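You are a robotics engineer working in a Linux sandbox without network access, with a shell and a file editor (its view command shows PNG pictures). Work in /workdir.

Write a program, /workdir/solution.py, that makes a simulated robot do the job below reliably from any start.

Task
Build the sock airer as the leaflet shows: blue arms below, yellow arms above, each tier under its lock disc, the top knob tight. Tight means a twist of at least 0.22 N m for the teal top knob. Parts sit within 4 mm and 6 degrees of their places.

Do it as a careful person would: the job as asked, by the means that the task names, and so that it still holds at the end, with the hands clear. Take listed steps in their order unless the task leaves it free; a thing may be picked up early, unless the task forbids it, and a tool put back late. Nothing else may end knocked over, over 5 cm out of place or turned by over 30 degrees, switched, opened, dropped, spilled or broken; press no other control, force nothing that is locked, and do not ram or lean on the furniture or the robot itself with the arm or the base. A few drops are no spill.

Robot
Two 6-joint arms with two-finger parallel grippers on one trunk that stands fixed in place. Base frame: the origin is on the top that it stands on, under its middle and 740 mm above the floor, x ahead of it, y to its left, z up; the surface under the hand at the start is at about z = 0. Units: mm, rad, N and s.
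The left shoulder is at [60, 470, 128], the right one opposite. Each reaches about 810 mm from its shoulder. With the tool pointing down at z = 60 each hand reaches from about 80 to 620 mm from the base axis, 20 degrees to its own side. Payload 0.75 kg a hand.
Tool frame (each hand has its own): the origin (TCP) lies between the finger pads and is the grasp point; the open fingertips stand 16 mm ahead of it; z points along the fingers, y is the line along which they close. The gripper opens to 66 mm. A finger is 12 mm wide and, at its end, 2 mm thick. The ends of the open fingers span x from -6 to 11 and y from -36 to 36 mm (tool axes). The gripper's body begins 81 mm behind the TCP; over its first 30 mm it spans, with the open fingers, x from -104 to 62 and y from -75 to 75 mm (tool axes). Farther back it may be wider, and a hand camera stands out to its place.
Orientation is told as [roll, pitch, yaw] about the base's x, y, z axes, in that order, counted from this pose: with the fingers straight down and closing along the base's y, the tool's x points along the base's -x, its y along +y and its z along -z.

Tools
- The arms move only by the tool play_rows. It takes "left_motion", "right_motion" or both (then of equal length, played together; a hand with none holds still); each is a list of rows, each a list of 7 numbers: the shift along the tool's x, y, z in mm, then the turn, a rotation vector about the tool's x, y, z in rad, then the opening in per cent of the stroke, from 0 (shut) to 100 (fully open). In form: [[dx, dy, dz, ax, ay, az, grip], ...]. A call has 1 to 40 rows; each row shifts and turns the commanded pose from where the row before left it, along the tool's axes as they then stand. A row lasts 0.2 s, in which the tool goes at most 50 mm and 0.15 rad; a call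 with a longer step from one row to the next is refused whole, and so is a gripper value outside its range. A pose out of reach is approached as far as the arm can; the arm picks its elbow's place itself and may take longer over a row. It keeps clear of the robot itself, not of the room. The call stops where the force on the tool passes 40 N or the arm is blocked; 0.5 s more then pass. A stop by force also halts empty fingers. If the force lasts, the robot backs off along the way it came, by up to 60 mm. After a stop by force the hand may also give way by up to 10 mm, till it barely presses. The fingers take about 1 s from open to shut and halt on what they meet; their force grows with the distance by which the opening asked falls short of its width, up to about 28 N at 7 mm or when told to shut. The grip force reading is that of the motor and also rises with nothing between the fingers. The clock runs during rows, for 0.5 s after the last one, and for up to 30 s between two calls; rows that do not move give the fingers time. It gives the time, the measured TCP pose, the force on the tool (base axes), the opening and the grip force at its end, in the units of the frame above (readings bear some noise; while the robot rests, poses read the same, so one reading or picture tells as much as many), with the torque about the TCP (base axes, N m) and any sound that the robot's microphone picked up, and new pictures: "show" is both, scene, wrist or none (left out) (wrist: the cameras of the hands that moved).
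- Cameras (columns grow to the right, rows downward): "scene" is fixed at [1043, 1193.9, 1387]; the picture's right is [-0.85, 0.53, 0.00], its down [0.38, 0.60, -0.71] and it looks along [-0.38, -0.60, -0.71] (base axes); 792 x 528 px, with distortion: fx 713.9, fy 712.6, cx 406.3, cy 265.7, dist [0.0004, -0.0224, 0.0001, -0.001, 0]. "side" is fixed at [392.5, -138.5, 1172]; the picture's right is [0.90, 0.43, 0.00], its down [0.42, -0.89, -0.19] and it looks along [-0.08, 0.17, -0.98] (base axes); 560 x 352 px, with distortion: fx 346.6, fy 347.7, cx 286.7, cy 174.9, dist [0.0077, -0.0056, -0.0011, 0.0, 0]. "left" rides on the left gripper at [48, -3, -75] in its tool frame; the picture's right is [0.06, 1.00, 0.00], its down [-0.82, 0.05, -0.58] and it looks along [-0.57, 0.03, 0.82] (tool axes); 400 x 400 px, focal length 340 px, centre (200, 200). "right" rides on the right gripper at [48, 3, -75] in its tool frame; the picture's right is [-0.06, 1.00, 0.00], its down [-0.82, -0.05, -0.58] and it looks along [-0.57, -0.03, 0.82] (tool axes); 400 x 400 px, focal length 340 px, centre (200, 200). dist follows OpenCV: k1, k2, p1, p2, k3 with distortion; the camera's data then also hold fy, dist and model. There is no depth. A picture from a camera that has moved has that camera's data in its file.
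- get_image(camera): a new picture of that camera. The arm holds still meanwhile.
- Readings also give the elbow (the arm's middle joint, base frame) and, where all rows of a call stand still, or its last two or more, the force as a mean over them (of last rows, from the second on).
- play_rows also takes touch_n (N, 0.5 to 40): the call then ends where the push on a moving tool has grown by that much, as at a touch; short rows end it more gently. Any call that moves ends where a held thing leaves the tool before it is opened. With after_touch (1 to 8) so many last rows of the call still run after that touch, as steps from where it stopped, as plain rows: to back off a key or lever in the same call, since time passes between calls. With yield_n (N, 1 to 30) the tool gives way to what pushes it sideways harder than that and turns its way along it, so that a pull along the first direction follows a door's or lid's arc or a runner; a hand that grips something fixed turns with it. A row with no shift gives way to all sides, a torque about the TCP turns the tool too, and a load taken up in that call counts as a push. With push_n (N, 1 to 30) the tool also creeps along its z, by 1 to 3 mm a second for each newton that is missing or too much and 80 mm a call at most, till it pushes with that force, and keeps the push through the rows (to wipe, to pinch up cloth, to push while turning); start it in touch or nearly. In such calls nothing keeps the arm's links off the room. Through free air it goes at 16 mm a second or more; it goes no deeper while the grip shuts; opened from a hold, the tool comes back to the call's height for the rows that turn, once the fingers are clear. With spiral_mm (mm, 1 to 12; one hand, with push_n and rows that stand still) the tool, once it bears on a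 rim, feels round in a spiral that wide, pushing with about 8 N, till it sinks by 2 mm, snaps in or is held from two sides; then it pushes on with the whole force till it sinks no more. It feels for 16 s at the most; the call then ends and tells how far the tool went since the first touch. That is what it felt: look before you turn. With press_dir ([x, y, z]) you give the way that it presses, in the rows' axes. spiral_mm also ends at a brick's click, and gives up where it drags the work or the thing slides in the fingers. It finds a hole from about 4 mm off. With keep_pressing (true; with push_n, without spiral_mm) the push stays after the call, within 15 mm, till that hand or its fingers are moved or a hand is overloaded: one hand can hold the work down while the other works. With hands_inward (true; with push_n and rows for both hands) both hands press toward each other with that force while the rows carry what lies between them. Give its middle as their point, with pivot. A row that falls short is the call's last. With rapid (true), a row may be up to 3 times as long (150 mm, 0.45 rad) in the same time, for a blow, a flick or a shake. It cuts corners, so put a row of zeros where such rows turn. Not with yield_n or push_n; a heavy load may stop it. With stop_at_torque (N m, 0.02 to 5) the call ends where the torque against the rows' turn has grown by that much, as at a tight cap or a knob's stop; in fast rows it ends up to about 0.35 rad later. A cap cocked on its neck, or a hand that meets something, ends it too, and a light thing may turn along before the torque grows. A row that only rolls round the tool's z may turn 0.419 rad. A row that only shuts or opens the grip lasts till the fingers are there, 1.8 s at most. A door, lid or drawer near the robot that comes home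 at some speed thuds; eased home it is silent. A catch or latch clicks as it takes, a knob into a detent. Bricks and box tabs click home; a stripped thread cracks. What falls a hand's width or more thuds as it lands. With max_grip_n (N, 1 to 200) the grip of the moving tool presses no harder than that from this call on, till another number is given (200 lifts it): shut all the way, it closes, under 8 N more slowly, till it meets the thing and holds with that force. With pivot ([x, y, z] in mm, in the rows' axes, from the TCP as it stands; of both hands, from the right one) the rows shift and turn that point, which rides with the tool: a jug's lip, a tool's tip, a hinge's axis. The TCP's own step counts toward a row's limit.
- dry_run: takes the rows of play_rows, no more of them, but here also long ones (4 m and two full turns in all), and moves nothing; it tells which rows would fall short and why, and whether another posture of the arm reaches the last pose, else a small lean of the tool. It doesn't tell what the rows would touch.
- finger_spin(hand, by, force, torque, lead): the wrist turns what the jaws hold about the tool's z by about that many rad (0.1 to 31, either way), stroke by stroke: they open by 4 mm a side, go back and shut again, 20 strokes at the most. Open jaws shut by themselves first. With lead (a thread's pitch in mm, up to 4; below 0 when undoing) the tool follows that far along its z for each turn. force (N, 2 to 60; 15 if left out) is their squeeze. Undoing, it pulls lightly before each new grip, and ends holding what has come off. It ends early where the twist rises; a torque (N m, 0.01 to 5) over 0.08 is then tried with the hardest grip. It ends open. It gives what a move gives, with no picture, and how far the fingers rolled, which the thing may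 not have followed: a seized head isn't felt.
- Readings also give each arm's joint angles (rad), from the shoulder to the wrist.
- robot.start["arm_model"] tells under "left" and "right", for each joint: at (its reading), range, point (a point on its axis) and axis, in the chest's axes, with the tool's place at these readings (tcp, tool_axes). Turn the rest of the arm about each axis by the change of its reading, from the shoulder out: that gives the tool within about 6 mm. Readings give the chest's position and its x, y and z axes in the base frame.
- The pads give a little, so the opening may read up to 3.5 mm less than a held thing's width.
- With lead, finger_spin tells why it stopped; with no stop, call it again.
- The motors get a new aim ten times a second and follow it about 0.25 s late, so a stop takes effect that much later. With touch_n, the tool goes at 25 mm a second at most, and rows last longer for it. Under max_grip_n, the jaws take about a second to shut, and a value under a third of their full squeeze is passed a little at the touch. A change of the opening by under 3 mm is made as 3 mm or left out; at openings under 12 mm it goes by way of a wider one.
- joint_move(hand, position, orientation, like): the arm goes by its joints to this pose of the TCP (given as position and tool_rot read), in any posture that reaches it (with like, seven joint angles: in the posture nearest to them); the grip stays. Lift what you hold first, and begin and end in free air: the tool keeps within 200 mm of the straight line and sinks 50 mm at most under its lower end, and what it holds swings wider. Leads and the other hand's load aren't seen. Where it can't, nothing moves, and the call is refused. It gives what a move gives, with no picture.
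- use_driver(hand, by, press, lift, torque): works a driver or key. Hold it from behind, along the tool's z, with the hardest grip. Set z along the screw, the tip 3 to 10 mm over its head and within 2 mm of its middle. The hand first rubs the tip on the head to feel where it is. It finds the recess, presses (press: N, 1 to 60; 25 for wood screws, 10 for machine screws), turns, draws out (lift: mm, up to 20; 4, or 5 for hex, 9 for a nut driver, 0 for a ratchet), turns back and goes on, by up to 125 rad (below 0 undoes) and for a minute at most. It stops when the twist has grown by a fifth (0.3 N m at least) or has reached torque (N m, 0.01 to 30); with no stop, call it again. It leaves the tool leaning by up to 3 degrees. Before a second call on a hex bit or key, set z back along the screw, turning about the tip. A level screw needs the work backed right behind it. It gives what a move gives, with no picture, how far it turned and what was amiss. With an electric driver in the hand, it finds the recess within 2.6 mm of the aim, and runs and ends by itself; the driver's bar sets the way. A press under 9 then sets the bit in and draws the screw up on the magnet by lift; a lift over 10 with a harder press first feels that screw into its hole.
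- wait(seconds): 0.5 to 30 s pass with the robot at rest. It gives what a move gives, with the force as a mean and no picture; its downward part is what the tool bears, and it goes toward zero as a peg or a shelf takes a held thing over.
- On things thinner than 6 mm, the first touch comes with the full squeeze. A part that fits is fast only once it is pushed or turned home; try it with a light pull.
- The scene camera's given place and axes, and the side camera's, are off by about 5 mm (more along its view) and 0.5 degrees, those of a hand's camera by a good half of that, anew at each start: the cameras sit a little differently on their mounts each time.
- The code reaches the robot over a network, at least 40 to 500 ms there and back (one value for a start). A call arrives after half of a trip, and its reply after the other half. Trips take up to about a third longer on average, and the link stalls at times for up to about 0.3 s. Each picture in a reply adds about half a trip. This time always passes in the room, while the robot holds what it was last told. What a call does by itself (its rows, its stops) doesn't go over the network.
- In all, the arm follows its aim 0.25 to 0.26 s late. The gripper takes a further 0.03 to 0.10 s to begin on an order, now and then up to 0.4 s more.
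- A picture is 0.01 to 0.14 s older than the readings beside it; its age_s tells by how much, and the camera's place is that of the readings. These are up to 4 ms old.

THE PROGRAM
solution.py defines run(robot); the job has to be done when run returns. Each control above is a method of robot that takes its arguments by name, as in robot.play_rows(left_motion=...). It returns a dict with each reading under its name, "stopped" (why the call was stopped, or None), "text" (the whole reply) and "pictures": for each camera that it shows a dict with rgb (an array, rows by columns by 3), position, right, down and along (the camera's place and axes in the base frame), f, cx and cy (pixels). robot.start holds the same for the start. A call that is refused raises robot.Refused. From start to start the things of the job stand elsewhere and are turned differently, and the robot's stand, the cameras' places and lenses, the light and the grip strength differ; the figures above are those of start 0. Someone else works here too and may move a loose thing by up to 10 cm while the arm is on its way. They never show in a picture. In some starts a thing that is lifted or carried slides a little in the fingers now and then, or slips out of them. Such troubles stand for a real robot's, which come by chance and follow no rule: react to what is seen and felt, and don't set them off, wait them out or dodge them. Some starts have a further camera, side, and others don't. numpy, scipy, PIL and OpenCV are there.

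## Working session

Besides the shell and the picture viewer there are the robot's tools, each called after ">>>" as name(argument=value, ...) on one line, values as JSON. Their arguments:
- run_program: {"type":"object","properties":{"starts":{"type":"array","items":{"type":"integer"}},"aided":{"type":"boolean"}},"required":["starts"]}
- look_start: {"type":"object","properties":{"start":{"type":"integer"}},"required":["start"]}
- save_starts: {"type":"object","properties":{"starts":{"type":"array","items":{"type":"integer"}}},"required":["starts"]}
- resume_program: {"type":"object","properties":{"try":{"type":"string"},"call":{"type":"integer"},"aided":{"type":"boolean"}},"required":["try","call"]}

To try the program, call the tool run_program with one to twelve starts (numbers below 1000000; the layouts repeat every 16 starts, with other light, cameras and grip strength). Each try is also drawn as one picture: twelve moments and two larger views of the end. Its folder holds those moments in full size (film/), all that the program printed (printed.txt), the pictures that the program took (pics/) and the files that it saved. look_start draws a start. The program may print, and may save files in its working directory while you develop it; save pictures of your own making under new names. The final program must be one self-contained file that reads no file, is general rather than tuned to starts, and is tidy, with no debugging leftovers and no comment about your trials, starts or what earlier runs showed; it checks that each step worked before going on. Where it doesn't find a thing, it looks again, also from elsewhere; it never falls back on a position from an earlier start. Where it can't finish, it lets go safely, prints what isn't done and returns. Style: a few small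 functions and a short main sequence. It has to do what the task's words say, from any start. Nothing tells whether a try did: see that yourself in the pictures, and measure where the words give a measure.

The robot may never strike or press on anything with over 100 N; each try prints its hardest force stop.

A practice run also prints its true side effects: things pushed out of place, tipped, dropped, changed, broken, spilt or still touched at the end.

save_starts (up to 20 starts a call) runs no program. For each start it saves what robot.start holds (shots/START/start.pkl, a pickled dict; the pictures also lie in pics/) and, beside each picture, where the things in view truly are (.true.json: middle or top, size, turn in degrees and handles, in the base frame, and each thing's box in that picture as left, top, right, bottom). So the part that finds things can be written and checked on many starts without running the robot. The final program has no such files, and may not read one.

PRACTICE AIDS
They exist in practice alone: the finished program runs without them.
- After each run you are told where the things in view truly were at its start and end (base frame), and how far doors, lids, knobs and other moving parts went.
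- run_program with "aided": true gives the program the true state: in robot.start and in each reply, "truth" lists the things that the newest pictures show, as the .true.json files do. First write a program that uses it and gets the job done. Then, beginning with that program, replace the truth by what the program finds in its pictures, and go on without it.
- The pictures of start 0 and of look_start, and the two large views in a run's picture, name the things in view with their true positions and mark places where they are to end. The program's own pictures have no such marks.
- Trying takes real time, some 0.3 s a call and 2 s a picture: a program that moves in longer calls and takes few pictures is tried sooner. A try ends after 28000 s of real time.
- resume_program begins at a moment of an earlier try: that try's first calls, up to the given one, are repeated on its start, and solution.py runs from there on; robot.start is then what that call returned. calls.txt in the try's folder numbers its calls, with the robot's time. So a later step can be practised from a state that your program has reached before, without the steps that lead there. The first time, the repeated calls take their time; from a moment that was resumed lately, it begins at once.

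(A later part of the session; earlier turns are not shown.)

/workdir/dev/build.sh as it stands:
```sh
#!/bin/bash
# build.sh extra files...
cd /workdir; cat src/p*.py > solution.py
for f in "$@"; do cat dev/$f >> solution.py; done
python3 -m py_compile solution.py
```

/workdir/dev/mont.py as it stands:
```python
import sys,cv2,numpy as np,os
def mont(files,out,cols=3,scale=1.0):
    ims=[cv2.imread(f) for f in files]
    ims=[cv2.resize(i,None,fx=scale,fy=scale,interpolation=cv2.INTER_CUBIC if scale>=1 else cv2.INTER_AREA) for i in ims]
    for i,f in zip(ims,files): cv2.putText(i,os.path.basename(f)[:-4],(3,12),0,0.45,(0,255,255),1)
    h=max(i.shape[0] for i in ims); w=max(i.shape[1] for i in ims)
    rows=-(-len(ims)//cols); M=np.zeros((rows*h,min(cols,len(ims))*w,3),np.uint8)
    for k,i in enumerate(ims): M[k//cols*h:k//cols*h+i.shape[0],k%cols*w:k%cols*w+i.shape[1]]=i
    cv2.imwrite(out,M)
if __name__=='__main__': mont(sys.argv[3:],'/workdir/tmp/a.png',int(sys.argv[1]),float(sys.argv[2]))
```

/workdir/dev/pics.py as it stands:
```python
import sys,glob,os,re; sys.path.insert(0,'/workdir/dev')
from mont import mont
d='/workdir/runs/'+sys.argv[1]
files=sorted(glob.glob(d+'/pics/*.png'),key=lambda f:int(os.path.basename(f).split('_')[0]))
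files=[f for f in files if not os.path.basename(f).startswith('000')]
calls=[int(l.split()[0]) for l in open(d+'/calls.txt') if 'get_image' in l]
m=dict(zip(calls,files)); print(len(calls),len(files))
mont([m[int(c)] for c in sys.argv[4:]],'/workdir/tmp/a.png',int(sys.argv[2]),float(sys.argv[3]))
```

```bash
cd /workdir; cat src/p4_hand.py src/p2_shapes.py
```

```text
# ---------------------------------------------------------------- the arms

DOWN = np.diag([-1.0, 1.0, -1.0])
FINGER = np.array([[x, y, z] for xs, ys, z in (((-2, 8.2), (0, 1.5), 16.5), ((-20, 17.5), (5, 24), -30), ((-30, 23), (8, 37), -58))
                   for x in xs for y in ys], float)
JOINT_WEIGHT = np.array([450, 450, 330, 150, 200, 100])
SLACK = spread(0.9, 0.2)
ARM_DOUBT = np.r_[np.array([1.5, 0.6, 0.6, 3, 2.2, 3.5]) * DEG, spread(4, 0.4), 1.5, 1.5, 1.5, 0.3 * DEG, SLACK]


class Linkage:
    """The arm's joints: waist, shoulder, elbow, forearm roll, wrist pitch, wrist roll."""

    def __init__(self, start, side):
        model = start['arm_model'][side]
        point = np.array(model['point'])
        self.shoulder = point[1] + start['chest position']
        self.upper, self.fore, self.tool = norm(point[3] - point[1]), norm(point[5] - point[3]), norm(model['tcp'] - point[5])
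        outward = np.cross(model['axis'][1], Z)
        self.crook = np.arctan2((point[3] - point[1]) @ outward, (point[3] - point[1]) @ Z) - model['at'][1]
        self.low, self.high = np.array(model['range'])[[0, 1, 3, 4, 5, 6]].T

    def chain(self, q):
        """Elbow, wrist, the tool's pose and the six joint axes, for one or many postures."""
        q = np.asarray(q, float)
        waist = spin(2, q[..., 0])
        fore = waist @ spin(1, q[..., 1] + q[..., 2])
        rolled = fore @ spin(2, q[..., 3])
        R = rolled @ spin(1, q[..., 4]) @ spin(2, q[..., 5])
        elbow = self.shoulder + self.upper * (waist @ spin(1, q[..., 1] + self.crook))[..., 2]
        wrist = elbow + self.fore * fore[..., 2]
        T = np.zeros(q.shape[:-1] + (4, 4))
        T[..., :3, :3], T[..., :3, 3], T[..., 3, 3] = R, wrist + self.tool * R[..., 2], 1
        return elbow, wrist, T, np.stack([waist[..., 2], waist[..., 1], waist[..., 1], fore[..., 2], rolled[..., 1], R[..., 2]], -1)

    def forward(self, q):
        return self.chain(q)[2]

    def jacobian(self, q):
        elbow, wrist, T, axes = self.chain(q)
        return np.vstack([np.cross(axes.T, T[:3, 3] - [self.shoulder, self.shoulder, elbow, wrist, wrist, wrist]).T, axes])

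    def inverse(self, T):
        """The elbow-up posture for one or many poses; the arm is stretched out where it falls short."""
        to = T[..., :3, 3] - self.tool * T[..., :3, 2] - self.shoulder
        far = norm(to, axis=-1)
        bend = np.arccos(np.clip((far ** 2 - self.upper ** 2 - self.fore ** 2) / (2 * self.upper * self.fore), -1, 1))
        lean = np.arctan2(norm(to[..., :2], axis=-1), to[..., 2]) - np.arctan2(self.fore * np.sin(bend), self.upper + self.fore * np.cos(bend))
        waist = np.arctan2(to[..., 1], to[..., 0])
        W = spin(1, -lean - bend) @ spin(2, -waist) @ T[..., :3, :3]
        return np.stack([waist, lean - self.crook, bend + self.crook, np.arctan2(W[..., 1, 2], W[..., 0, 2]),
                         np.arccos(W[..., 2, 2].clip(-1, 1)), np.arctan2(W[..., 2, 1], -W[..., 2, 0])], -1)

    def margin(self, q):
        """How far (rad) postures stay from the joints' ends and from a straight elbow or wrist."""
        low = np.maximum(self.low, [-9, -9, self.crook + 0.2, -9, 0.15, -9])
        return np.minimum(q - low, self.high - q).min(-1)


class Hand:
    """One arm with its gripper and camera. Poses are true ones: the arm's own errors are learnt and allowed for."""

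    def __init__(self, robot, belief, side):
        self.robot, self.belief, self.side = robot, belief, side
        self.links, self.index = Linkage(robot.start, side), belief.add(ARM_DOUBT)
        self.motors, self.held, self.other, self.parked, self.stick = None, None, None, False, np.zeros((2, 6))
        self.read(robot.start)
        self.aim, self.aim_known, self.opening = self.links.forward(self.motors), False, self.width
        self.camera = Camera(self, robot.start['pictures'][side])

    def read(self, reply):
        T = pose(reply[self.side + '_position'], Rotation.from_euler('xyz', reply[self.side + '_tool_rot']).as_matrix() @ DOWN)
        motors = self.links.inverse(T)
        if self.motors is not None:
            keep = np.exp(-norm((motors - self.motors) * [3, 3, 3, 1.5, 1.5, 0.7]))
            self.stick *= keep ** 0.3
            self.belief.blur(self.index[-6:], SLACK * np.sqrt(1 - keep ** 2), keep)
        self.motors, self.width, self.reply = motors, reply[self.side + '_grip_width'], reply
        self.force, self.torque = np.array(reply[self.side + '_force']), np.array(reply[self.side + '_ft_torque'])

    def flex(self, q):
        """How the errors of the mount and the links, and the slack, shift and turn the tool."""
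        elbow, wrist, T, axes = self.links.chain(q)
        out = T[:3, 3] - self.links.shoulder
        lengths = np.pad(np.c_[unit(elbow - self.links.shoulder), unit(wrist - elbow), axes[:, 1]], ((0, 3), (0, 0)))
        sag = lever(out)[:, 3:] @ axes[:, 1] * (norm((wrist - self.links.shoulder)[:2]) - 400) / 200
        return np.c_[lever(out), lengths, sag, np.eye(6)]

    def pose(self):
        errors = self.belief.mean[self.index]
        if getattr(self, 'known', (None,))[0] != (errors.tobytes(), self.motors.tobytes()):
            q = self.motors + errors[:6]
            flex = self.flex(q) @ errors[6:]
            self.known = (errors.tobytes(), self.motors.tobytes()), moved(self.links.forward(q), flex[:3], flex[3:])
        return self.known[1].copy()

    def slope(self):
        q, J = self.motors + self.belief.mean[self.index[:6]], np.zeros((6, len(self.belief.mean)))
        J[:, self.index] = np.c_[self.links.jacobian(q), self.flex(q)]
        return J

    def motors_for(self, T):
        errors = self.belief.mean[self.index]
        flex = self.flex(self.links.inverse(T)) @ errors[6:]
        return self.links.inverse(moved(T, -flex[:3], -flex[3:])) - errors[:6]

    def as_read(self, postures):
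        """The tool's poses as the motors would read them, from the foot of the arm; it holds best near that foot."""
        foot = self.links.shoulder * [1, 1, 0]
        T = pose(foot + [120, -90 * np.sign(foot[1]), 65], DOWN)
        return pose(-foot) @ self.links.forward(postures + self.motors_for(T) - self.links.inverse(T))

    def lag(self, q):
        """How far each joint stays off its aim when it has last moved up (row 0) or down (row 1)."""
        out = norm((self.links.chain(q)[1] - self.links.shoulder)[:2])
        return np.array([[-2.7, 0.023 * out - 4.9, 0, -3, -3, -3], [3, 0.08 * out - 4.2, 14, 3, 3, 3]]) / 1000 + self.stick

    def rows(self, aims):
        """Rows that take the commanded pose through these aims; the robot rounds them, so they are given rounded."""
        rows = []
        for aim in aims:
            start = self.aim
            far, angle = gap(start, aim)
            count = int(max(far / 48, angle / 0.145)) + 1
            for k in range(count):
                step = inv(self.aim) @ between(start, aim, (k + 1) / count)
                shift, turn = step[:3, 3].round(1), turn_of(step).round(4)
                self.aim = self.aim @ pose(shift, turn)
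                rows.append([float(v) for v in (*shift, *turn, np.clip(self.opening / 0.66, 0, 100))])
        return rows

    def play(self, aims, **options):
        """Plays the aims; returns why the robot stopped, if it did. It then aims about at where it stands."""
        rows = self.rows(aims)
        for k in range(0, len(rows), 40):
            self.read(self.robot.play_rows(**{self.side + '_motion': rows[k:k + 40]}, **options))
            if self.reply['stopped'] or 'out of reach' in self.reply['text']:
                self.aim, self.aim_known = self.links.forward(self.motors - self.lag(self.motors).mean(0)), False
                if self.held and 'left the tool' in self.reply['text']:
                    raise Trouble('the %s has slipped out' % self.held.name)
                return self.reply['stopped'] or 'out of reach'
        return None

    def follow(self, path, learn=0.0, **options):
        """Takes the tool through these poses, aiming each joint beyond its friction; one that need not move is left alone."""
        postures = np.array([self.motors] + [self.motors_for(T) for T in path])
        idle = abs(postures - self.motors).max(0) * JOINT_WEIGHT < 0.35
        aims, way, rest = [], np.sign(postures[-1] - postures[0]), self.links.inverse(self.aim)
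        for last, q in zip(postures, postures[1:]):
            way = np.where(abs(q - last) > 3e-4, np.sign(q - last), way)
            aims.append(np.where(idle, rest, q - np.where(way > 0, *self.lag(q))))
        stopped = self.play(self.links.forward(aims), **options)
        if not stopped:
            self.stick += learn * np.clip(self.motors - q, -0.008, 0.008) * np.array([way > 0, way < 0]) * ~idle
        return stopped

    def glide(self, T, step=25, learn=0.0, via=None):
        """Goes straight to a pose, or by way of another, slowing down towards the end."""
        stops, path = [self.pose()] + [via] * (via is not None) + [T], []
        for start, end in zip(stops, stops[1:]):
            far, angle = gap(start, end)
            count = int(1.5 * max(far / step, angle / 0.1)) + 3
            path += [between(start, end, share) for share in np.sin(np.linspace(0, np.pi / 2, count + 1)[1:])]
        return self.follow(path, learn)

    def miss(self, T, point=(0, 0, 0)):
        """How far a point of the tool's frame is from where it would be with the tool at T."""
        return apply(self.pose(), point) - apply(T, point)

    def reach(self, T, within=1.0, step=25, point=(0, 0, 0), height=0.3):
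        """Goes to a pose in free air, and comes down to it anew until the point is there; its height counts for less."""
        run_up = moved(T, 8 * Z + 2.5 * unit(np.cross(T[:3, 3] - self.links.shoulder, Z)))
        for attempt in range(6):
            if self.glide(T, step, 0.4 if attempt == 0 else 0.6, run_up if attempt else None) not in (None, 'out of reach'):
                raise Trouble('the %s hand met something' % self.side)
            note('      reach', attempt, within, self.miss(T, point))
            if norm(self.miss(T, point) * [1, 1, height]) < within + 0.12 * attempt and gap(self.pose(), T)[1] < DEG:
                return

    def jump(self, T):
        """A move by the joints in free air, after which the commanded pose is known again."""
        aim = self.links.forward(self.motors_for(T))
        angles = Rotation.from_matrix(aim[:3, :3] @ DOWN).as_euler('xyz')
        try:
            self.read(self.robot.joint_move(hand=self.side, position=aim[:3, 3].tolist(), orientation=angles.tolist()))
        except self.robot.Refused as refusal:
            raise Trouble('the %s hand cannot move: %s' % (self.side, refusal))
        self.aim, self.aim_known = aim, True

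    def grip(self, opening, **options):
        self.opening = opening
        self.play([self.aim] * 2, **options)

    def fingers(self):
        """Each finger's corners in the tool's frame."""
        return [(FINGER + self.width / 2 * Y) * [1, side, 1] for side in (1, -1)]

    def look(self):
        """A picture; the fingertips in it tell how the camera sits, till that is known."""
        view = View(self.robot.get_image(camera=self.side)['pictures'][self.side], self.camera, np.zeros(self.camera.size, bool))
        if self.belief.cov[self.camera.index, self.camera.index].max() > 0.7 and not self.held:
            view.see([Thing(self.belief, 'finger', FINGERTIP, np.diag([1, side, 1, 1]) @ pose(self.width / 2 * Y), spread(0.15, 0.1), self)
                      for side in (1, -1)], 0.75)
        view.mask = self.camera.cover(self.fingers())
        return view

# ---------------------------------------------------------------- shapes of the parts

def line(a, b, step=2.5):
    """Points along an edge, each with the edge's direction."""
    a, b = np.array(a, float), np.array(b, float)
    count = max(2, int(norm(b - a) / step))
    share = np.arange(1, count + 1)[:, None] / (count + 1)
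    return np.c_[a + share * (b - a), np.tile(unit(b - a), (count, 1))]


def loop(corners, step=2.5):
    return np.vstack([line(corners[i - 1], corners[i], step) for i in range(len(corners))])


def ring(radius, z, count=48):
    a = np.arange(count) * 2 * np.pi / count
    return np.c_[radius * np.cos(a), radius * np.sin(a), np.full(count, z), -np.sin(a), np.cos(a), 0 * a]


def hexagon(flats, z):
    a = (np.arange(6) + 0.5) * SIXTH
    return np.c_[np.cos(a) * flats / 3 ** 0.5, np.sin(a) * flats / 3 ** 0.5, np.full(6, z)]


def hex_bar(flats, z0, z1):
    return np.vstack([line(a, b, 5) for a, b in zip(hexagon(flats, z0), hexagon(flats, z1))])


class Solid:
    """An upright block, or a prism of some radius round an upright line. If drawn, its outline counts as an edge."""

    def __init__(self, low, high, radius=0.0, sides=4, drawn=False):
        self.middle, self.half = np.add(high, low) / 2, np.subtract(high, low) / 2
        self.radius, self.sides, self.drawn = radius, sides, drawn
        around = ring(1, 0, sides)[:, :3]
        normals = np.vstack([around, Z, -Z])
        inset = np.r_[np.full(sides, radius * (np.cos(np.pi / sides) if sides > 6 else 1)), 0, 0]
        self.faces = np.c_[normals, normals @ self.middle + abs(normals) @ self.half + inset]
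        corners = ring(radius, 0, int(8 + radius / 2))[:, :3] if radius else self.half * [[1, 1, 0], [-1, 1, 0], [-1, -1, 0], [1, -1, 0]]
        rim = corners if radius else np.vstack([corners, loop(corners, 14)[:, :3]])
        self.skin = np.vstack([self.middle + rim + z * Z for z in np.linspace(-1, 1, 2 + int(self.half[2] / 12)) * self.half[2]])

    def distance(self, points):
        x, y, z = np.moveaxis(abs(points - self.middle) - self.half, -1, 0)
        side = np.hypot(x.clip(0), y.clip(0)) + np.maximum(x, y).clip(None, 0) - self.radius
        return np.hypot(side.clip(0), z.clip(0)) + np.maximum(side, z).clip(None, 0)

    def hides(self, points, eye):
        room = self.faces[:, 3] - 0.15 - points @ self.faces[:, :3].T
        rate = (eye - points) @ self.faces[:, :3].T + 1e-9
        return np.where(rate < 0, room / rate, 0).max(-1).clip(0) < np.where(rate > 0, room / rate, 1).min(-1).clip(None, 1)

    def outline(self, eye):
        eye = eye - self.middle
        if self.radius:
            turns = np.arctan2(eye[1], eye[0]) + np.arccos(min(1, self.radius / norm(eye[:2]))) * np.array([1, -1])
            feet = self.middle + spin(2, turns) @ X * self.radius
            return [line(foot - self.half, foot + self.half, 4) for foot in feet]
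        edges = []
        for (i, j), (a, b) in itertools.product(((0, 1), (0, 2), (1, 2)), itertools.product((1, -1), repeat=2)):
            if (a * eye[i] > self.half[i]) != (b * eye[j] > self.half[j]):
                corner, along = np.zeros(3), self.half * np.eye(3)[3 - i - j]
                corner[[i, j]] = a * self.half[i], b * self.half[j]
                edges.append(line(self.middle + corner - along, self.middle + corner + along, 0.8 + norm(along) / 35))
        return edges


def drum(radius, z0, z1, drawn=False, sides=32, at=(0, 0)):
    return Solid((*at, z0), (*at, z1), radius, sides, drawn)


class Shape:
    """A part's sharp edges and solids, its colour, the turn after which it looks the same, its width and height at the grip,
    its bore, and solids that show only from the side."""

    def __init__(self, edges, solids, colour=None, period=0.0, width=0.0, grip=0.0, bore=0.0, flanks=()):
        self.edges, self.solids, self.colour, self.period = edges, solids, colour, period
        self.width, self.grip, self.bore, self.flanks = width, grip, bore, list(flanks)
        self.skin = np.vstack([solid.skin for solid in solids])
        self.top, self.size = self.skin[:, 2].max(), norm(self.skin[:, :2], axis=1).max()

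    def outline(self, eye):
        """Its edges as seen from the eye; of a shape without sharp edges, only those against the background."""
        drawn = [solid for solid in self.solids if solid.drawn] + self.flanks * int(unit(eye - self.solids[0].middle)[2] < 0.5)
        edges = np.vstack(self.edges + [edge for solid in drawn for edge in solid.outline(eye)])
        return edges if self.edges else edges[~self.hides(edges[:, :3] + 40 * unit(edges[:, :3] - eye), eye)]

    def distance(self, points):
        return np.min([solid.distance(points) for solid in self.solids], 0)

    def hides(self, points, eye):
        """Which points it hides from the eye."""
        rise = (eye - points)[..., 2:]
        passes = [norm((points + (eye - points) * ((z - points[..., 2:]) / rise).clip(0))[..., :2], axis=-1) for z in (0, self.top)]
        return np.any([solid.hides(points, eye) for solid in self.solids], 0) & (np.max(passes, 0) >= self.bore)


def arm_shape(length, colour):
    """An arm, from the middle of its tab's root: the bar, the tab, and the row of pegs."""
    solids = [Solid((-5.8, -4.85, -1.9), (length - 5.8, 4.85, 9.8), drawn=True), Solid((-5.8, -4, -20.5), (5.8, 4, -1), drawn=True),
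              Solid((26, -3.5, -44), (length - 12, 3.5, -6))]
    pegs = [Solid((x - 3.6, -5, -43.5), (x + 3.6, 5, -26)) for x in range(34, length, 46)]
    return Shape([], solids, colour, 2 * np.pi, 9, 4.5, flanks=pegs)


def pole_shape(body, hexed, tip):
    solids = [drum(13, 0, body), drum(6.6, body, hexed - 2, sides=6), drum(4, hexed - 2, hexed + tip - 0.5, tip > 0)]
    edges = [ring(13, body, 48), hex_bar(13.9, body, hexed - 3.5), loop(hexagon(13.9, hexed - 3.5), 1.5), loop(hexagon(10.8, hexed), 1.0)]
    return Shape(edges + [ring(3.1, hexed + tip, 24)] * (tip > 0), solids, None, SIXTH, 13.3, hexed - 18, flanks=solids[:1])


SLOT = np.array([[12.9, -4.05, 24], [24.8, -4.05, 24], [24.8, 4.05, 24], [12.9, 4.05, 24]])
FOOT = Shape([ring(90, 18, 160), ring(14.2, 34, 48), hex_bar(13.3, 34, 56), loop(hexagon(10.8, 62), 0.9)],
             [drum(90, 0, 18), drum(15, 22, 33), drum(6.5, 30, 60, sides=6)], 'pale', SIXTH, 13.3, 45)
DISH = Shape([ring(100, 14, 140), ring(16.5, 30, 48)], [drum(100, 0, 13.5), drum(16.4, 0, 30)], 'teal', 0, 41, 16, 15.5)
LONG_POLE, SHORT_POLE = pole_shape(115, 189, 0), pole_shape(87, 131, 12)
HUB = Shape([ring(28.7, 24), loop(hexagon(14.2, 24)), np.vstack([loop(SLOT @ spin(2, k * SIXTH).T) for k in range(6)])],
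            [drum(28.7, 0, 24, True)], 'pale', SIXTH, 57.4, 12)
DISC = Shape([ring(28.6, 10, 64), ring(9.9, 10, 32)], [drum(29, 0, 9.5, True)], 'pale', 0, 56.3, 0)
KNOB = Shape([ring(16.2, 19, 64), ring(16.4, 5, 64)], [drum(16.3, 5, 19, True), drum(10, 0, 5)], 'teal', 0, 32, 10)
BLUE_ARM, YELLOW_ARM = arm_shape(144, 'blue'), arm_shape(98, 'yellow')
FINGERTIP = Shape([line((-2, 0, 16.5), (8.2, 0, 16.5), 0.7), line((-2, 0, 16.5), (-16.1, 4.1, -20), 2), line((8.2, 1.5, 16.5), (11.2, 8.6, 1.5), 1)],
                  [drum(1, 0, 1)])
HOLDER = Shape([loop(np.array([[65, 35, 16], [-65, 35, 16], [-65, -35, 16], [65, -35, 16]]))], [Solid((-65, -35, 0), (65, 35, 16))], 'wood', np.pi)
PLINTH = drum(116, 0, 85)
UNSEEN = Shape([], [Solid((-150, -650, 0), (600, 650, 205))])
ROOM = Shape([], [Solid((-900, -900, -50), (900, 900, 0)), drum(48, 0, 130), Solid((-400, -330, 0), (-125, 330, 110)),
                  Solid((-400, -330, 0), (-175, 330, 220)), Solid((-400, -330, 0), (-220, 330, 330))]
             + [drum(31, z - 40, z + 40, at=(17 - 0.28 * z, 0)) for z in range(160, 700, 80)]
             + [drum(radius, 0, top, at=(60, y)) for y in (470, -470) for radius, top in ((115, 25), (75, 170))])
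```

```bash
cd /workdir; grep -n get_image runs/040_start90/calls.txt | awk '{print $1}' | cut -d: -f2 | tr '\n' ' '; echo; head -3 runs/040_start90/calls.txt; ls -la --time-style=full-iso runs | tail -30 | cut -c30-; cat dev/ck.sh; cat dev/final.sh
```

```text
6 9 12 14 16 19 22 25 28 30 32 35 37 39 41 44 46 48 50 53 56 59 64 75 79 81 86 97 99 101 106 115 117 119 131 133 135 137 150 152 154 157 159 162 167 170 179 182 185 187 192 194 205 208 211 213 218 222 234 237 239 241 246 249 261 264 267 269 275 277 287 290 292 294 300 303 314 317 320 322 328 331 341 344 347 349 354 357 368 371 374 376 381 384 394 397 400 403 408 411 423 426 429 431 436 439 456 470 488 504 508 510 513 515 517 520 522 524 527 532 534 537 540 543 545 547 550 555 557 560 563 566 568 570 573 578 580 583 585 587 589 591 594 599 601 604 606 608 610 612 615 620 622 625 627 629 632 634 638 643 645 648 650 652 655 657 661 666 668 671 674 677 679 681 684 689 691 694 697 700 702 704 707 712 714 717 719 721 723 725 728 733 735 738 740 742 744 746 749 754 756 759 761 763 766 768 770 772 775 
1 1.0 s joint_move
2 2.0 s joint_move
3 5.0 s play_rows
096 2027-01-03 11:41:39.737408005 +0000 036_start69
096 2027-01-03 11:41:39.721408005 +0000 036_start70
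096 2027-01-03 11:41:39.741408005 +0000 036_start71
288 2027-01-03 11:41:47.417408329 +0000 037_start62
288 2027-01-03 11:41:47.417408329 +0000 037_start67
096 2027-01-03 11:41:49.761408428 +0000 038_start67
288 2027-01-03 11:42:04.193409037 +0000 039_start72
288 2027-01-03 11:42:04.193409037 +0000 039_start73
288 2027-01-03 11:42:04.221409038 +0000 039_start74
288 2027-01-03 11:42:04.201409037 +0000 039_start75
288 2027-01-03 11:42:04.213409038 +0000 039_start76
288 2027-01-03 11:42:04.197409037 +0000 039_start77
288 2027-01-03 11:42:04.217409038 +0000 039_start78
288 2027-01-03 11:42:04.189409037 +0000 039_start79
288 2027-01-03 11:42:04.201409037 +0000 039_start80
288 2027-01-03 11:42:04.209409038 +0000 039_start81
480 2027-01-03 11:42:04.213409038 +0000 039_start82
288 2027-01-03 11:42:04.205409037 +0000 039_start83
096 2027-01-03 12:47:05.917573605 +0000 040_start84
096 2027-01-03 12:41:30.341559451 +0000 040_start85
096 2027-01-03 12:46:04.157571000 +0000 040_start86
096 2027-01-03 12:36:50.541547650 +0000 040_start87
096 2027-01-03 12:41:56.237560543 +0000 040_start88
096 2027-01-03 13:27:32.417675951 +0000 040_start89
096 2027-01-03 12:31:07.989533201 +0000 040_start90
096 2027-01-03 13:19:33.053655732 +0000 040_start91
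096 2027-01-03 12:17:13.457498002 +0000 040_start92
096 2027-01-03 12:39:35.293554598 +0000 040_start93
096 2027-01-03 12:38:34.481552034 +0000 040_start94
096 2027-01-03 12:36:31.897546863 +0000 040_start95
#!/bin/bash
# ck.sh exfile checkpoint|None extra
cd /workdir; bash dev/build.sh dbg.py $1
if [ "$2" = None ]; then echo "CK=None" >> solution.py; else echo "CK='/workdir/runs/$2.pkl'" >> solution.py; fi
echo "$3" >> solution.py
#!/bin/bash
# the tidy single file
cd /workdir; cat src/p*.py | grep -vE '(^|[ ;])(note|show|tshow)\(' > ${1:-solution.py}
python3 -m py_compile ${1:-solution.py}
```

View /workdir/runs/040_start90/film.png

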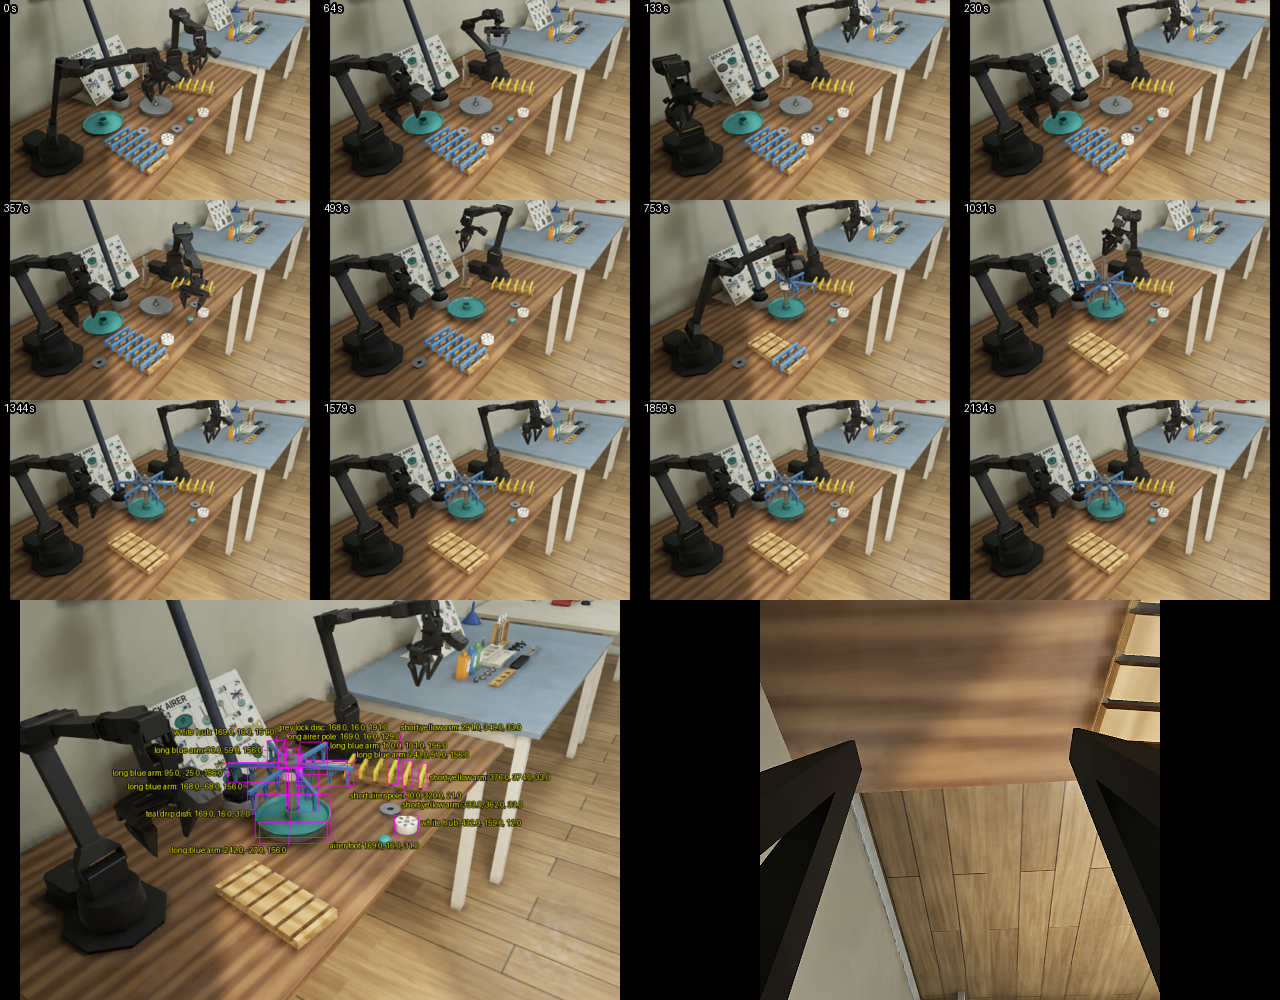

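```bash
cd /workdir; python3 dev/pics.py 040_start90 4 1.0 426 429 431 436 439 456 470 488 504 508 510 513; sed -n 424,508p runs/040_start90/calls.txt | awk '{printf "%s:%s:%s ", $1,$2,substr($4,1,4)}'
```

```text
209 209
424:906.5:play 425:909.5:play 426:909.6:get_ 427:918.3:play 428:922.9:play 429:923.0:get_ 430:924.8:play 431:924.9:get_ 432:926.2:play 433:927.8:play 434:929.0:play 435:931.0:play 436:931.1:get_ 437:934.4:play 438:937.2:play 439:937.3:get_ 440:939.2:play 441:940.4:play 442:941.8:play 443:943.2:play 444:945.4:play 445:947.5:play 446:949.7:play 447:952.5:play 448:954.2:play 449:955.8:play 450:957.8:play 451:961.6:play 452:965.4:play 453:969.2:play 454:972.2:play 455:973.5:play 456:973.6:get_ 457:976.4:play 458:977.5:play 459:978.7:play 460:980.1:play 461:981.7:play 462:983.3:play 463:984.9:play 464:986.9:play 465:990.7:play 466:994.5:play 467:998.3:play 468:1001.2:play 469:1002.6:play 470:1002.6:get_ 471:1005.4:play 472:1006.6:play 473:1008.0:play 474:1009.4:play 475:1012.0:play 476:1014.6:play 477:1016.8:play 478:1019.3:play 479:1021.9:play 480:1023.5:play 481:1025.1:play 482:1027.3:play 483:1031.1:play 484:1034.9:play 485:1038.7:play 486:1041.7:play 487:1043.0:play 488:1043.1:get_ 489:1046.1:play 490:1047.3:play 491:1048.8:play 492:1050.1:play 493:1051.7:play 494:1053.3:play 495:1054.9:play 496:1056.9:play 497:1060.7:play 498:1064.5:play 499:1068.3:play 500:1071.2:play 501:1072.6:play 502:1076.9:play 503:1078.7:play 504:1078.8:get_ 505:1080.6:play 506:1083.6:play 507:1085.6:play 508:1085.7:get_ 
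```

View /workdir/tmp/a.png

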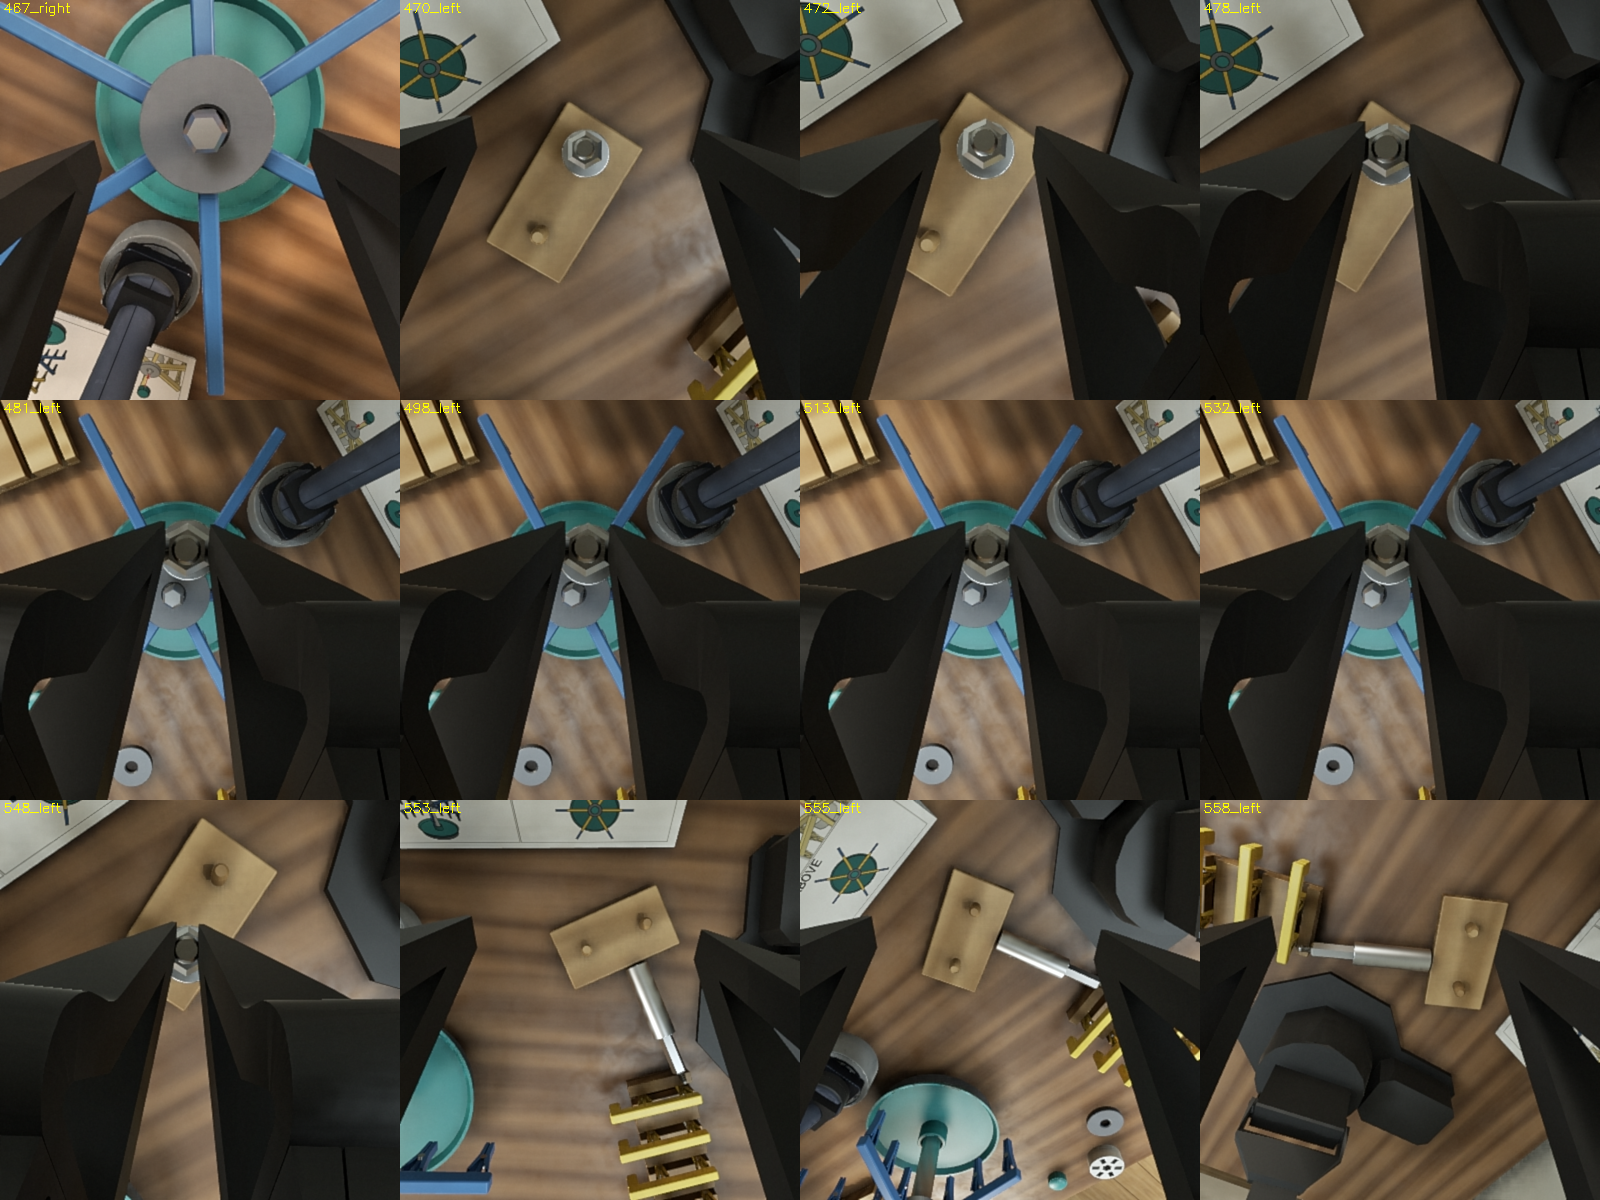

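```bash
cd /workdir; grep get_image runs/040_start91/calls.txt | awk '{print $1}' | head -130 | tr '\n' ' '; echo;  grep get_image runs/040_start89/calls.txt | awk '{print $1}' | head -190 | tail -60 | tr '\n' ' '; cat dev/ex12.py; cat dev/build.sh; cat dev/dbg.py
```

```text
6 9 12 14 16 19 22 25 28 30 32 35 37 39 41 44 46 48 51 53 55 60 71 74 76 88 90 92 94 104 106 108 111 113 115 120 123 134 137 140 142 147 149 159 162 165 167 175 178 189 192 195 197 202 205 217 220 223 226 231 233 245 248 250 252 258 261 271 274 279 281 284 286 288 290 293 295 298 300 303 306 308 310 312 314 317 320 323 326 329 332 334 336 339 342 345 348 351 353 355 357 360 364 366 368 371 374 377 379 382 384 387 389 392 395 398 401 404 408 412 414 417 419 422 425 427 429 432 434 437 
560 563 566 568 573 577 589 592 595 597 602 605 613 616 619 623 628 631 642 645 649 651 656 662 664 668 671 674 677 680 683 686 689 691 694 697 702 704 707 710 713 716 719 722 725 728 731 734 737 740 743 746 748 752 755 758 761 764 768 773 
def run(robot):
    robot=Recorder(robot); t0=time.process_time()
    try:
        if CK: hands,kit,done=restore(CK,robot)
        else:
            hands=two_hands(robot)
            kit = {shape: [Thing(hands[0].belief, name, shape, np.eye(4), spread(0, 0)) for _ in range(count)] for name, shape, count in KIT}
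            survey(hands,kit); done=-1; checkpoint((hands,kit,done))
        if done<0 and LAST>=0:
            prepare(hands,kit); done=0; checkpoint((hands,kit,done)); tshow('foot')
        for s in leaflet(hands,kit):
            if done>=LAST: break
            if s[0].parent is s[1]: continue
            persist(mount,hands,*s); done+=1; checkpoint((hands,kit,done))
        note('DONE')
    except Trouble as e: print(e); note('FAILED',e)
    withdraw(hands)
    note('cpu',time.process_time()-t0)
#!/bin/bash
# build.sh extra files...
cd /workdir; cat src/p*.py > solution.py
for f in "$@"; do cat dev/$f >> solution.py; done
python3 -m py_compile solution.py

# ---- development hooks
import pickle, os, time, zlib
np.set_printoptions(precision=2, suppress=True, linewidth=200)
DBG = {'n': 0, 'dir': '.', 'robot': None}
def note(*a):
    with open(os.path.join(DBG['dir'], 'notes.txt'), 'a') as f: print('[%d]' % (DBG['robot'].n if DBG['robot'] else 0), *a, file=f)
class Recorder:
    def __init__(s, robot):
        s.r = robot; s.start = robot.start; s.Refused = robot.Refused; s.n = 0; s.truth = robot.start.get('truth'); DBG['robot'] = s
        s.dump(('start', {}, robot.start))
    def dump(s, item):
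        if isinstance(s.r, Replay): return
        with open('rec.pkl', 'ab') as f: pickle.dump(item, f)
    def __getattr__(s, name):
        if name.startswith('__'): raise AttributeError(name)
        def call(**kw):
            try: r = getattr(s.r, name)(**kw)
            except s.Refused as e:
                s.dump((name, kw, 'REFUSED ' + str(e))); note('REFUSED', name, e); raise
            s.n += 1; s.dump((name, kw, r)); s.truth = r.get('truth', s.truth)
            extra = [l for l in r['text'].split('\n') if not l.startswith(('time_s', 'left_', 'right_', 'chest', 'taken', 'stops so far')) and 'joints allow' not in l]
            if extra: note('   >>', extra)
            return r
        return call
def records(path):
    out = []
    with open(path, 'rb') as f:
        while True:
            try: out.append(pickle.load(f))
            except EOFError: return out
class Replay:
    class Refused(Exception): pass
    def __init__(s, path): s.L = records(path); s.start = s.L[0][2]; s.i = 0
    def __getattr__(s, name):
        if name.startswith('__'): raise AttributeError(name)
        def call(**kw):
            s.i += 1
            if s.i >= len(s.L) or s.L[s.i][0] != name: raise SystemExit('replay ends at %d: %s' % (s.i, name))
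            r = s.L[s.i][2]
            if isinstance(r, str): raise s.Refused(r)
            return r
        return call
def overlay(v, things, k=2):
    im = cv2.resize(v.rgb[..., ::-1], None, fx=k, fy=k, interpolation=cv2.INTER_CUBIC)
    for b, c in things:
        for u in v.outline(b)[1]: cv2.circle(im, tuple(np.round(((u + 0.5) * k - 0.5) * 16).astype(int)), 13, c, -1, cv2.LINE_AA, 4)
    return im
_see = View.see
def see(v, things, *a, **k):
    things = list(things); before = [inv(v.camera.pose()) @ t.pose() for t in things]
    seen = _see(v, things, *a, **k)
    note('see', v.camera.name, *['%s%s(%.2f,%d,%.1fmm,%.1fd)' % ('' if t in seen else '!', t.name, *getattr(t, 'score', (0, 0)), gap(b, inv(v.camera.pose()) @ t.pose())[0], gap(b, inv(v.camera.pose()) @ t.pose())[1] / DEG) for t, b in zip(things, before) if getattr(t, 'score', (0, 0))[1] > 0])
    v.shown = getattr(v, 'shown', {}); v.shown.update({t: (0, 0, 255) if t in seen else (255, 0, 255) for t in things})
    v.tag = getattr(v, 'tag', DBG['robot'].n if DBG['robot'] else 0)
    cv2.imwrite(os.path.join(DBG['dir'], 'v%04d_%s.jpg' % (v.tag, v.camera.name)), overlay(v, v.shown.items()), [1, 85])
    return seen
View.see = see
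def show(h, tag='', T=None):
    P = h.pose(); e = ''
    if T is not None: e = 'err %s %s' % (P[:3, 3] - T[:3, 3], turn_of(P @ inv(T)) / DEG)
    note(tag, h.side, 't', h.reply['time_s'], P[:3, 3], e, 'F', h.force, 'T', h.torque, 'w', h.width)
def truth(name=None):
    return [t for t in DBG['robot'].truth or [] if name is None or name in t['name']]
def tshow(name):
    note('   truth', [(t['name'][:9], t['centre'], t['yaw'], t['tilt']) for t in truth(name)])
def down(yaw, tilt=0.):
    return pose(turn=yaw * Z)[:3, :3] @ pose(turn=-tilt * Y)[:3, :3] @ DOWN
import io
def _named(): return {k: v for k, v in globals().items() if isinstance(v, (Shape, type)) and k[0] != '_'}
def checkpoint(state):
    names = {id(v): k for k, v in _named().items()}
    class P(pickle.Pickler):
        def persistent_id(s, o): return 'robot' if o is DBG['robot'] else names.get(id(o))
    with open(os.path.join(DBG['dir'], 'ck%04d.pkl' % DBG['robot'].n), 'wb') as f: P(f).dump((DBG['robot'].n, state))
    note('CHECKPOINT')
def restore(path, robot=None):
    class U(pickle.Unpickler):
        def persistent_load(s, k): return robot if k == 'robot' else globals()[k]
    n, state = U(open(path, 'rb')).load()
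    if robot is not None: robot.n = n
    return state
SLIP = {}; _luck = {'rng': None, 'left': None}
_play = Hand.play
def play(h, aims, **o):
    """development only: lets the held part go after a random carried distance"""
    if not h.held or h.opening > 0 or not SLIP: _luck['left'] = None; return _play(h, aims, **o)
    if _luck['rng'] is None: _luck['rng'] = np.random.default_rng(int(abs(h.belief.things[0].place()[0]) * 1000) + SLIP.get('seed', 0))
    if _luck['left'] is None: _luck['left'] = _luck['rng'].uniform(*SLIP.get('range', (30, 260))) if _luck['rng'].random() < SLIP.get(h.held.name, 0) * (h.held.failures < SLIP.get('again', 1)) else 1e9
    last = h.aim
    for k, a in enumerate(aims):
        _luck['left'] -= norm(a[:3, 3] - last[:3, 3]); last = a
        if _luck['left'] < 0:
            rows = h.rows(aims[:k + 1])[-38:] if k < 30 else None
            if rows is None: _luck['left'] = 1; break
            rows[-1][6] = min(100, (h.width + 14) / .66); rows += [[0.] * 6 + [rows[-1][6]]] * 2
            h.robot.play_rows(**{h.side + '_motion': rows})
            h.read(h.robot.play_rows(**{h.side + '_motion': [[0.] * 6 + [min(100, (h.width + 14) / .66) if h.width > 20 else 0.]] * 2})); h.aim_known = False
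            note('EVENT slipped', h.held.name, h.pose()[:3, 3]); _luck['left'] = 1e9
            raise Trouble('the %s has slipped out' % h.held.name)
    return _play(h, aims, **o)
Hand.play = play
```

```bash
cd /workdir; python3 dev/pics.py 040_start91 4 1.0 245 248 250 252 258 261 271 274 279 281 284 286; sed -n 224,281p runs/040_start91/calls.txt | awk '{printf "%s:%s:%s ", $1,$2,substr($4,1,4)}'
```

```text
549 549
224:541.0:play 225:542.8:play 226:542.9:get_ 227:544.4:play 228:546.0:play 229:547.2:play 230:549.2:play 231:549.3:get_ 232:555.5:play 233:555.6:get_ 234:558.3:play 235:559.8:play 236:561.2:play 237:562.6:play 238:564.0:play 239:565.6:play 240:567.4:play 241:571.3:play 242:575.1:play 243:576.7:play 244:578.3:play 245:578.4:get_ 246:580.1:play 247:583.2:play 248:583.3:get_ 249:590.4:play 250:590.5:get_ 251:592.3:play 252:592.4:get_ 253:593.9:play 254:595.5:play 255:597.7:play 256:599.1:play 257:601.1:play 258:601.2:get_ 259:607.1:play 260:609.2:play 261:609.2:get_ 262:611.0:play 263:612.2:play 264:613.6:play 265:615.0:play 266:616.6:play 267:620.4:play 268:622.3:play 269:624.1:play 270:625.5:play 271:625.6:get_ 272:627.8:play 273:630.8:play 274:630.9:get_ 275:632.5:play 276:633.9:play 277:641.0:play 278:646.5:play 279:646.6:get_ 280:659.4:play 281:659.5:get_ 
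```

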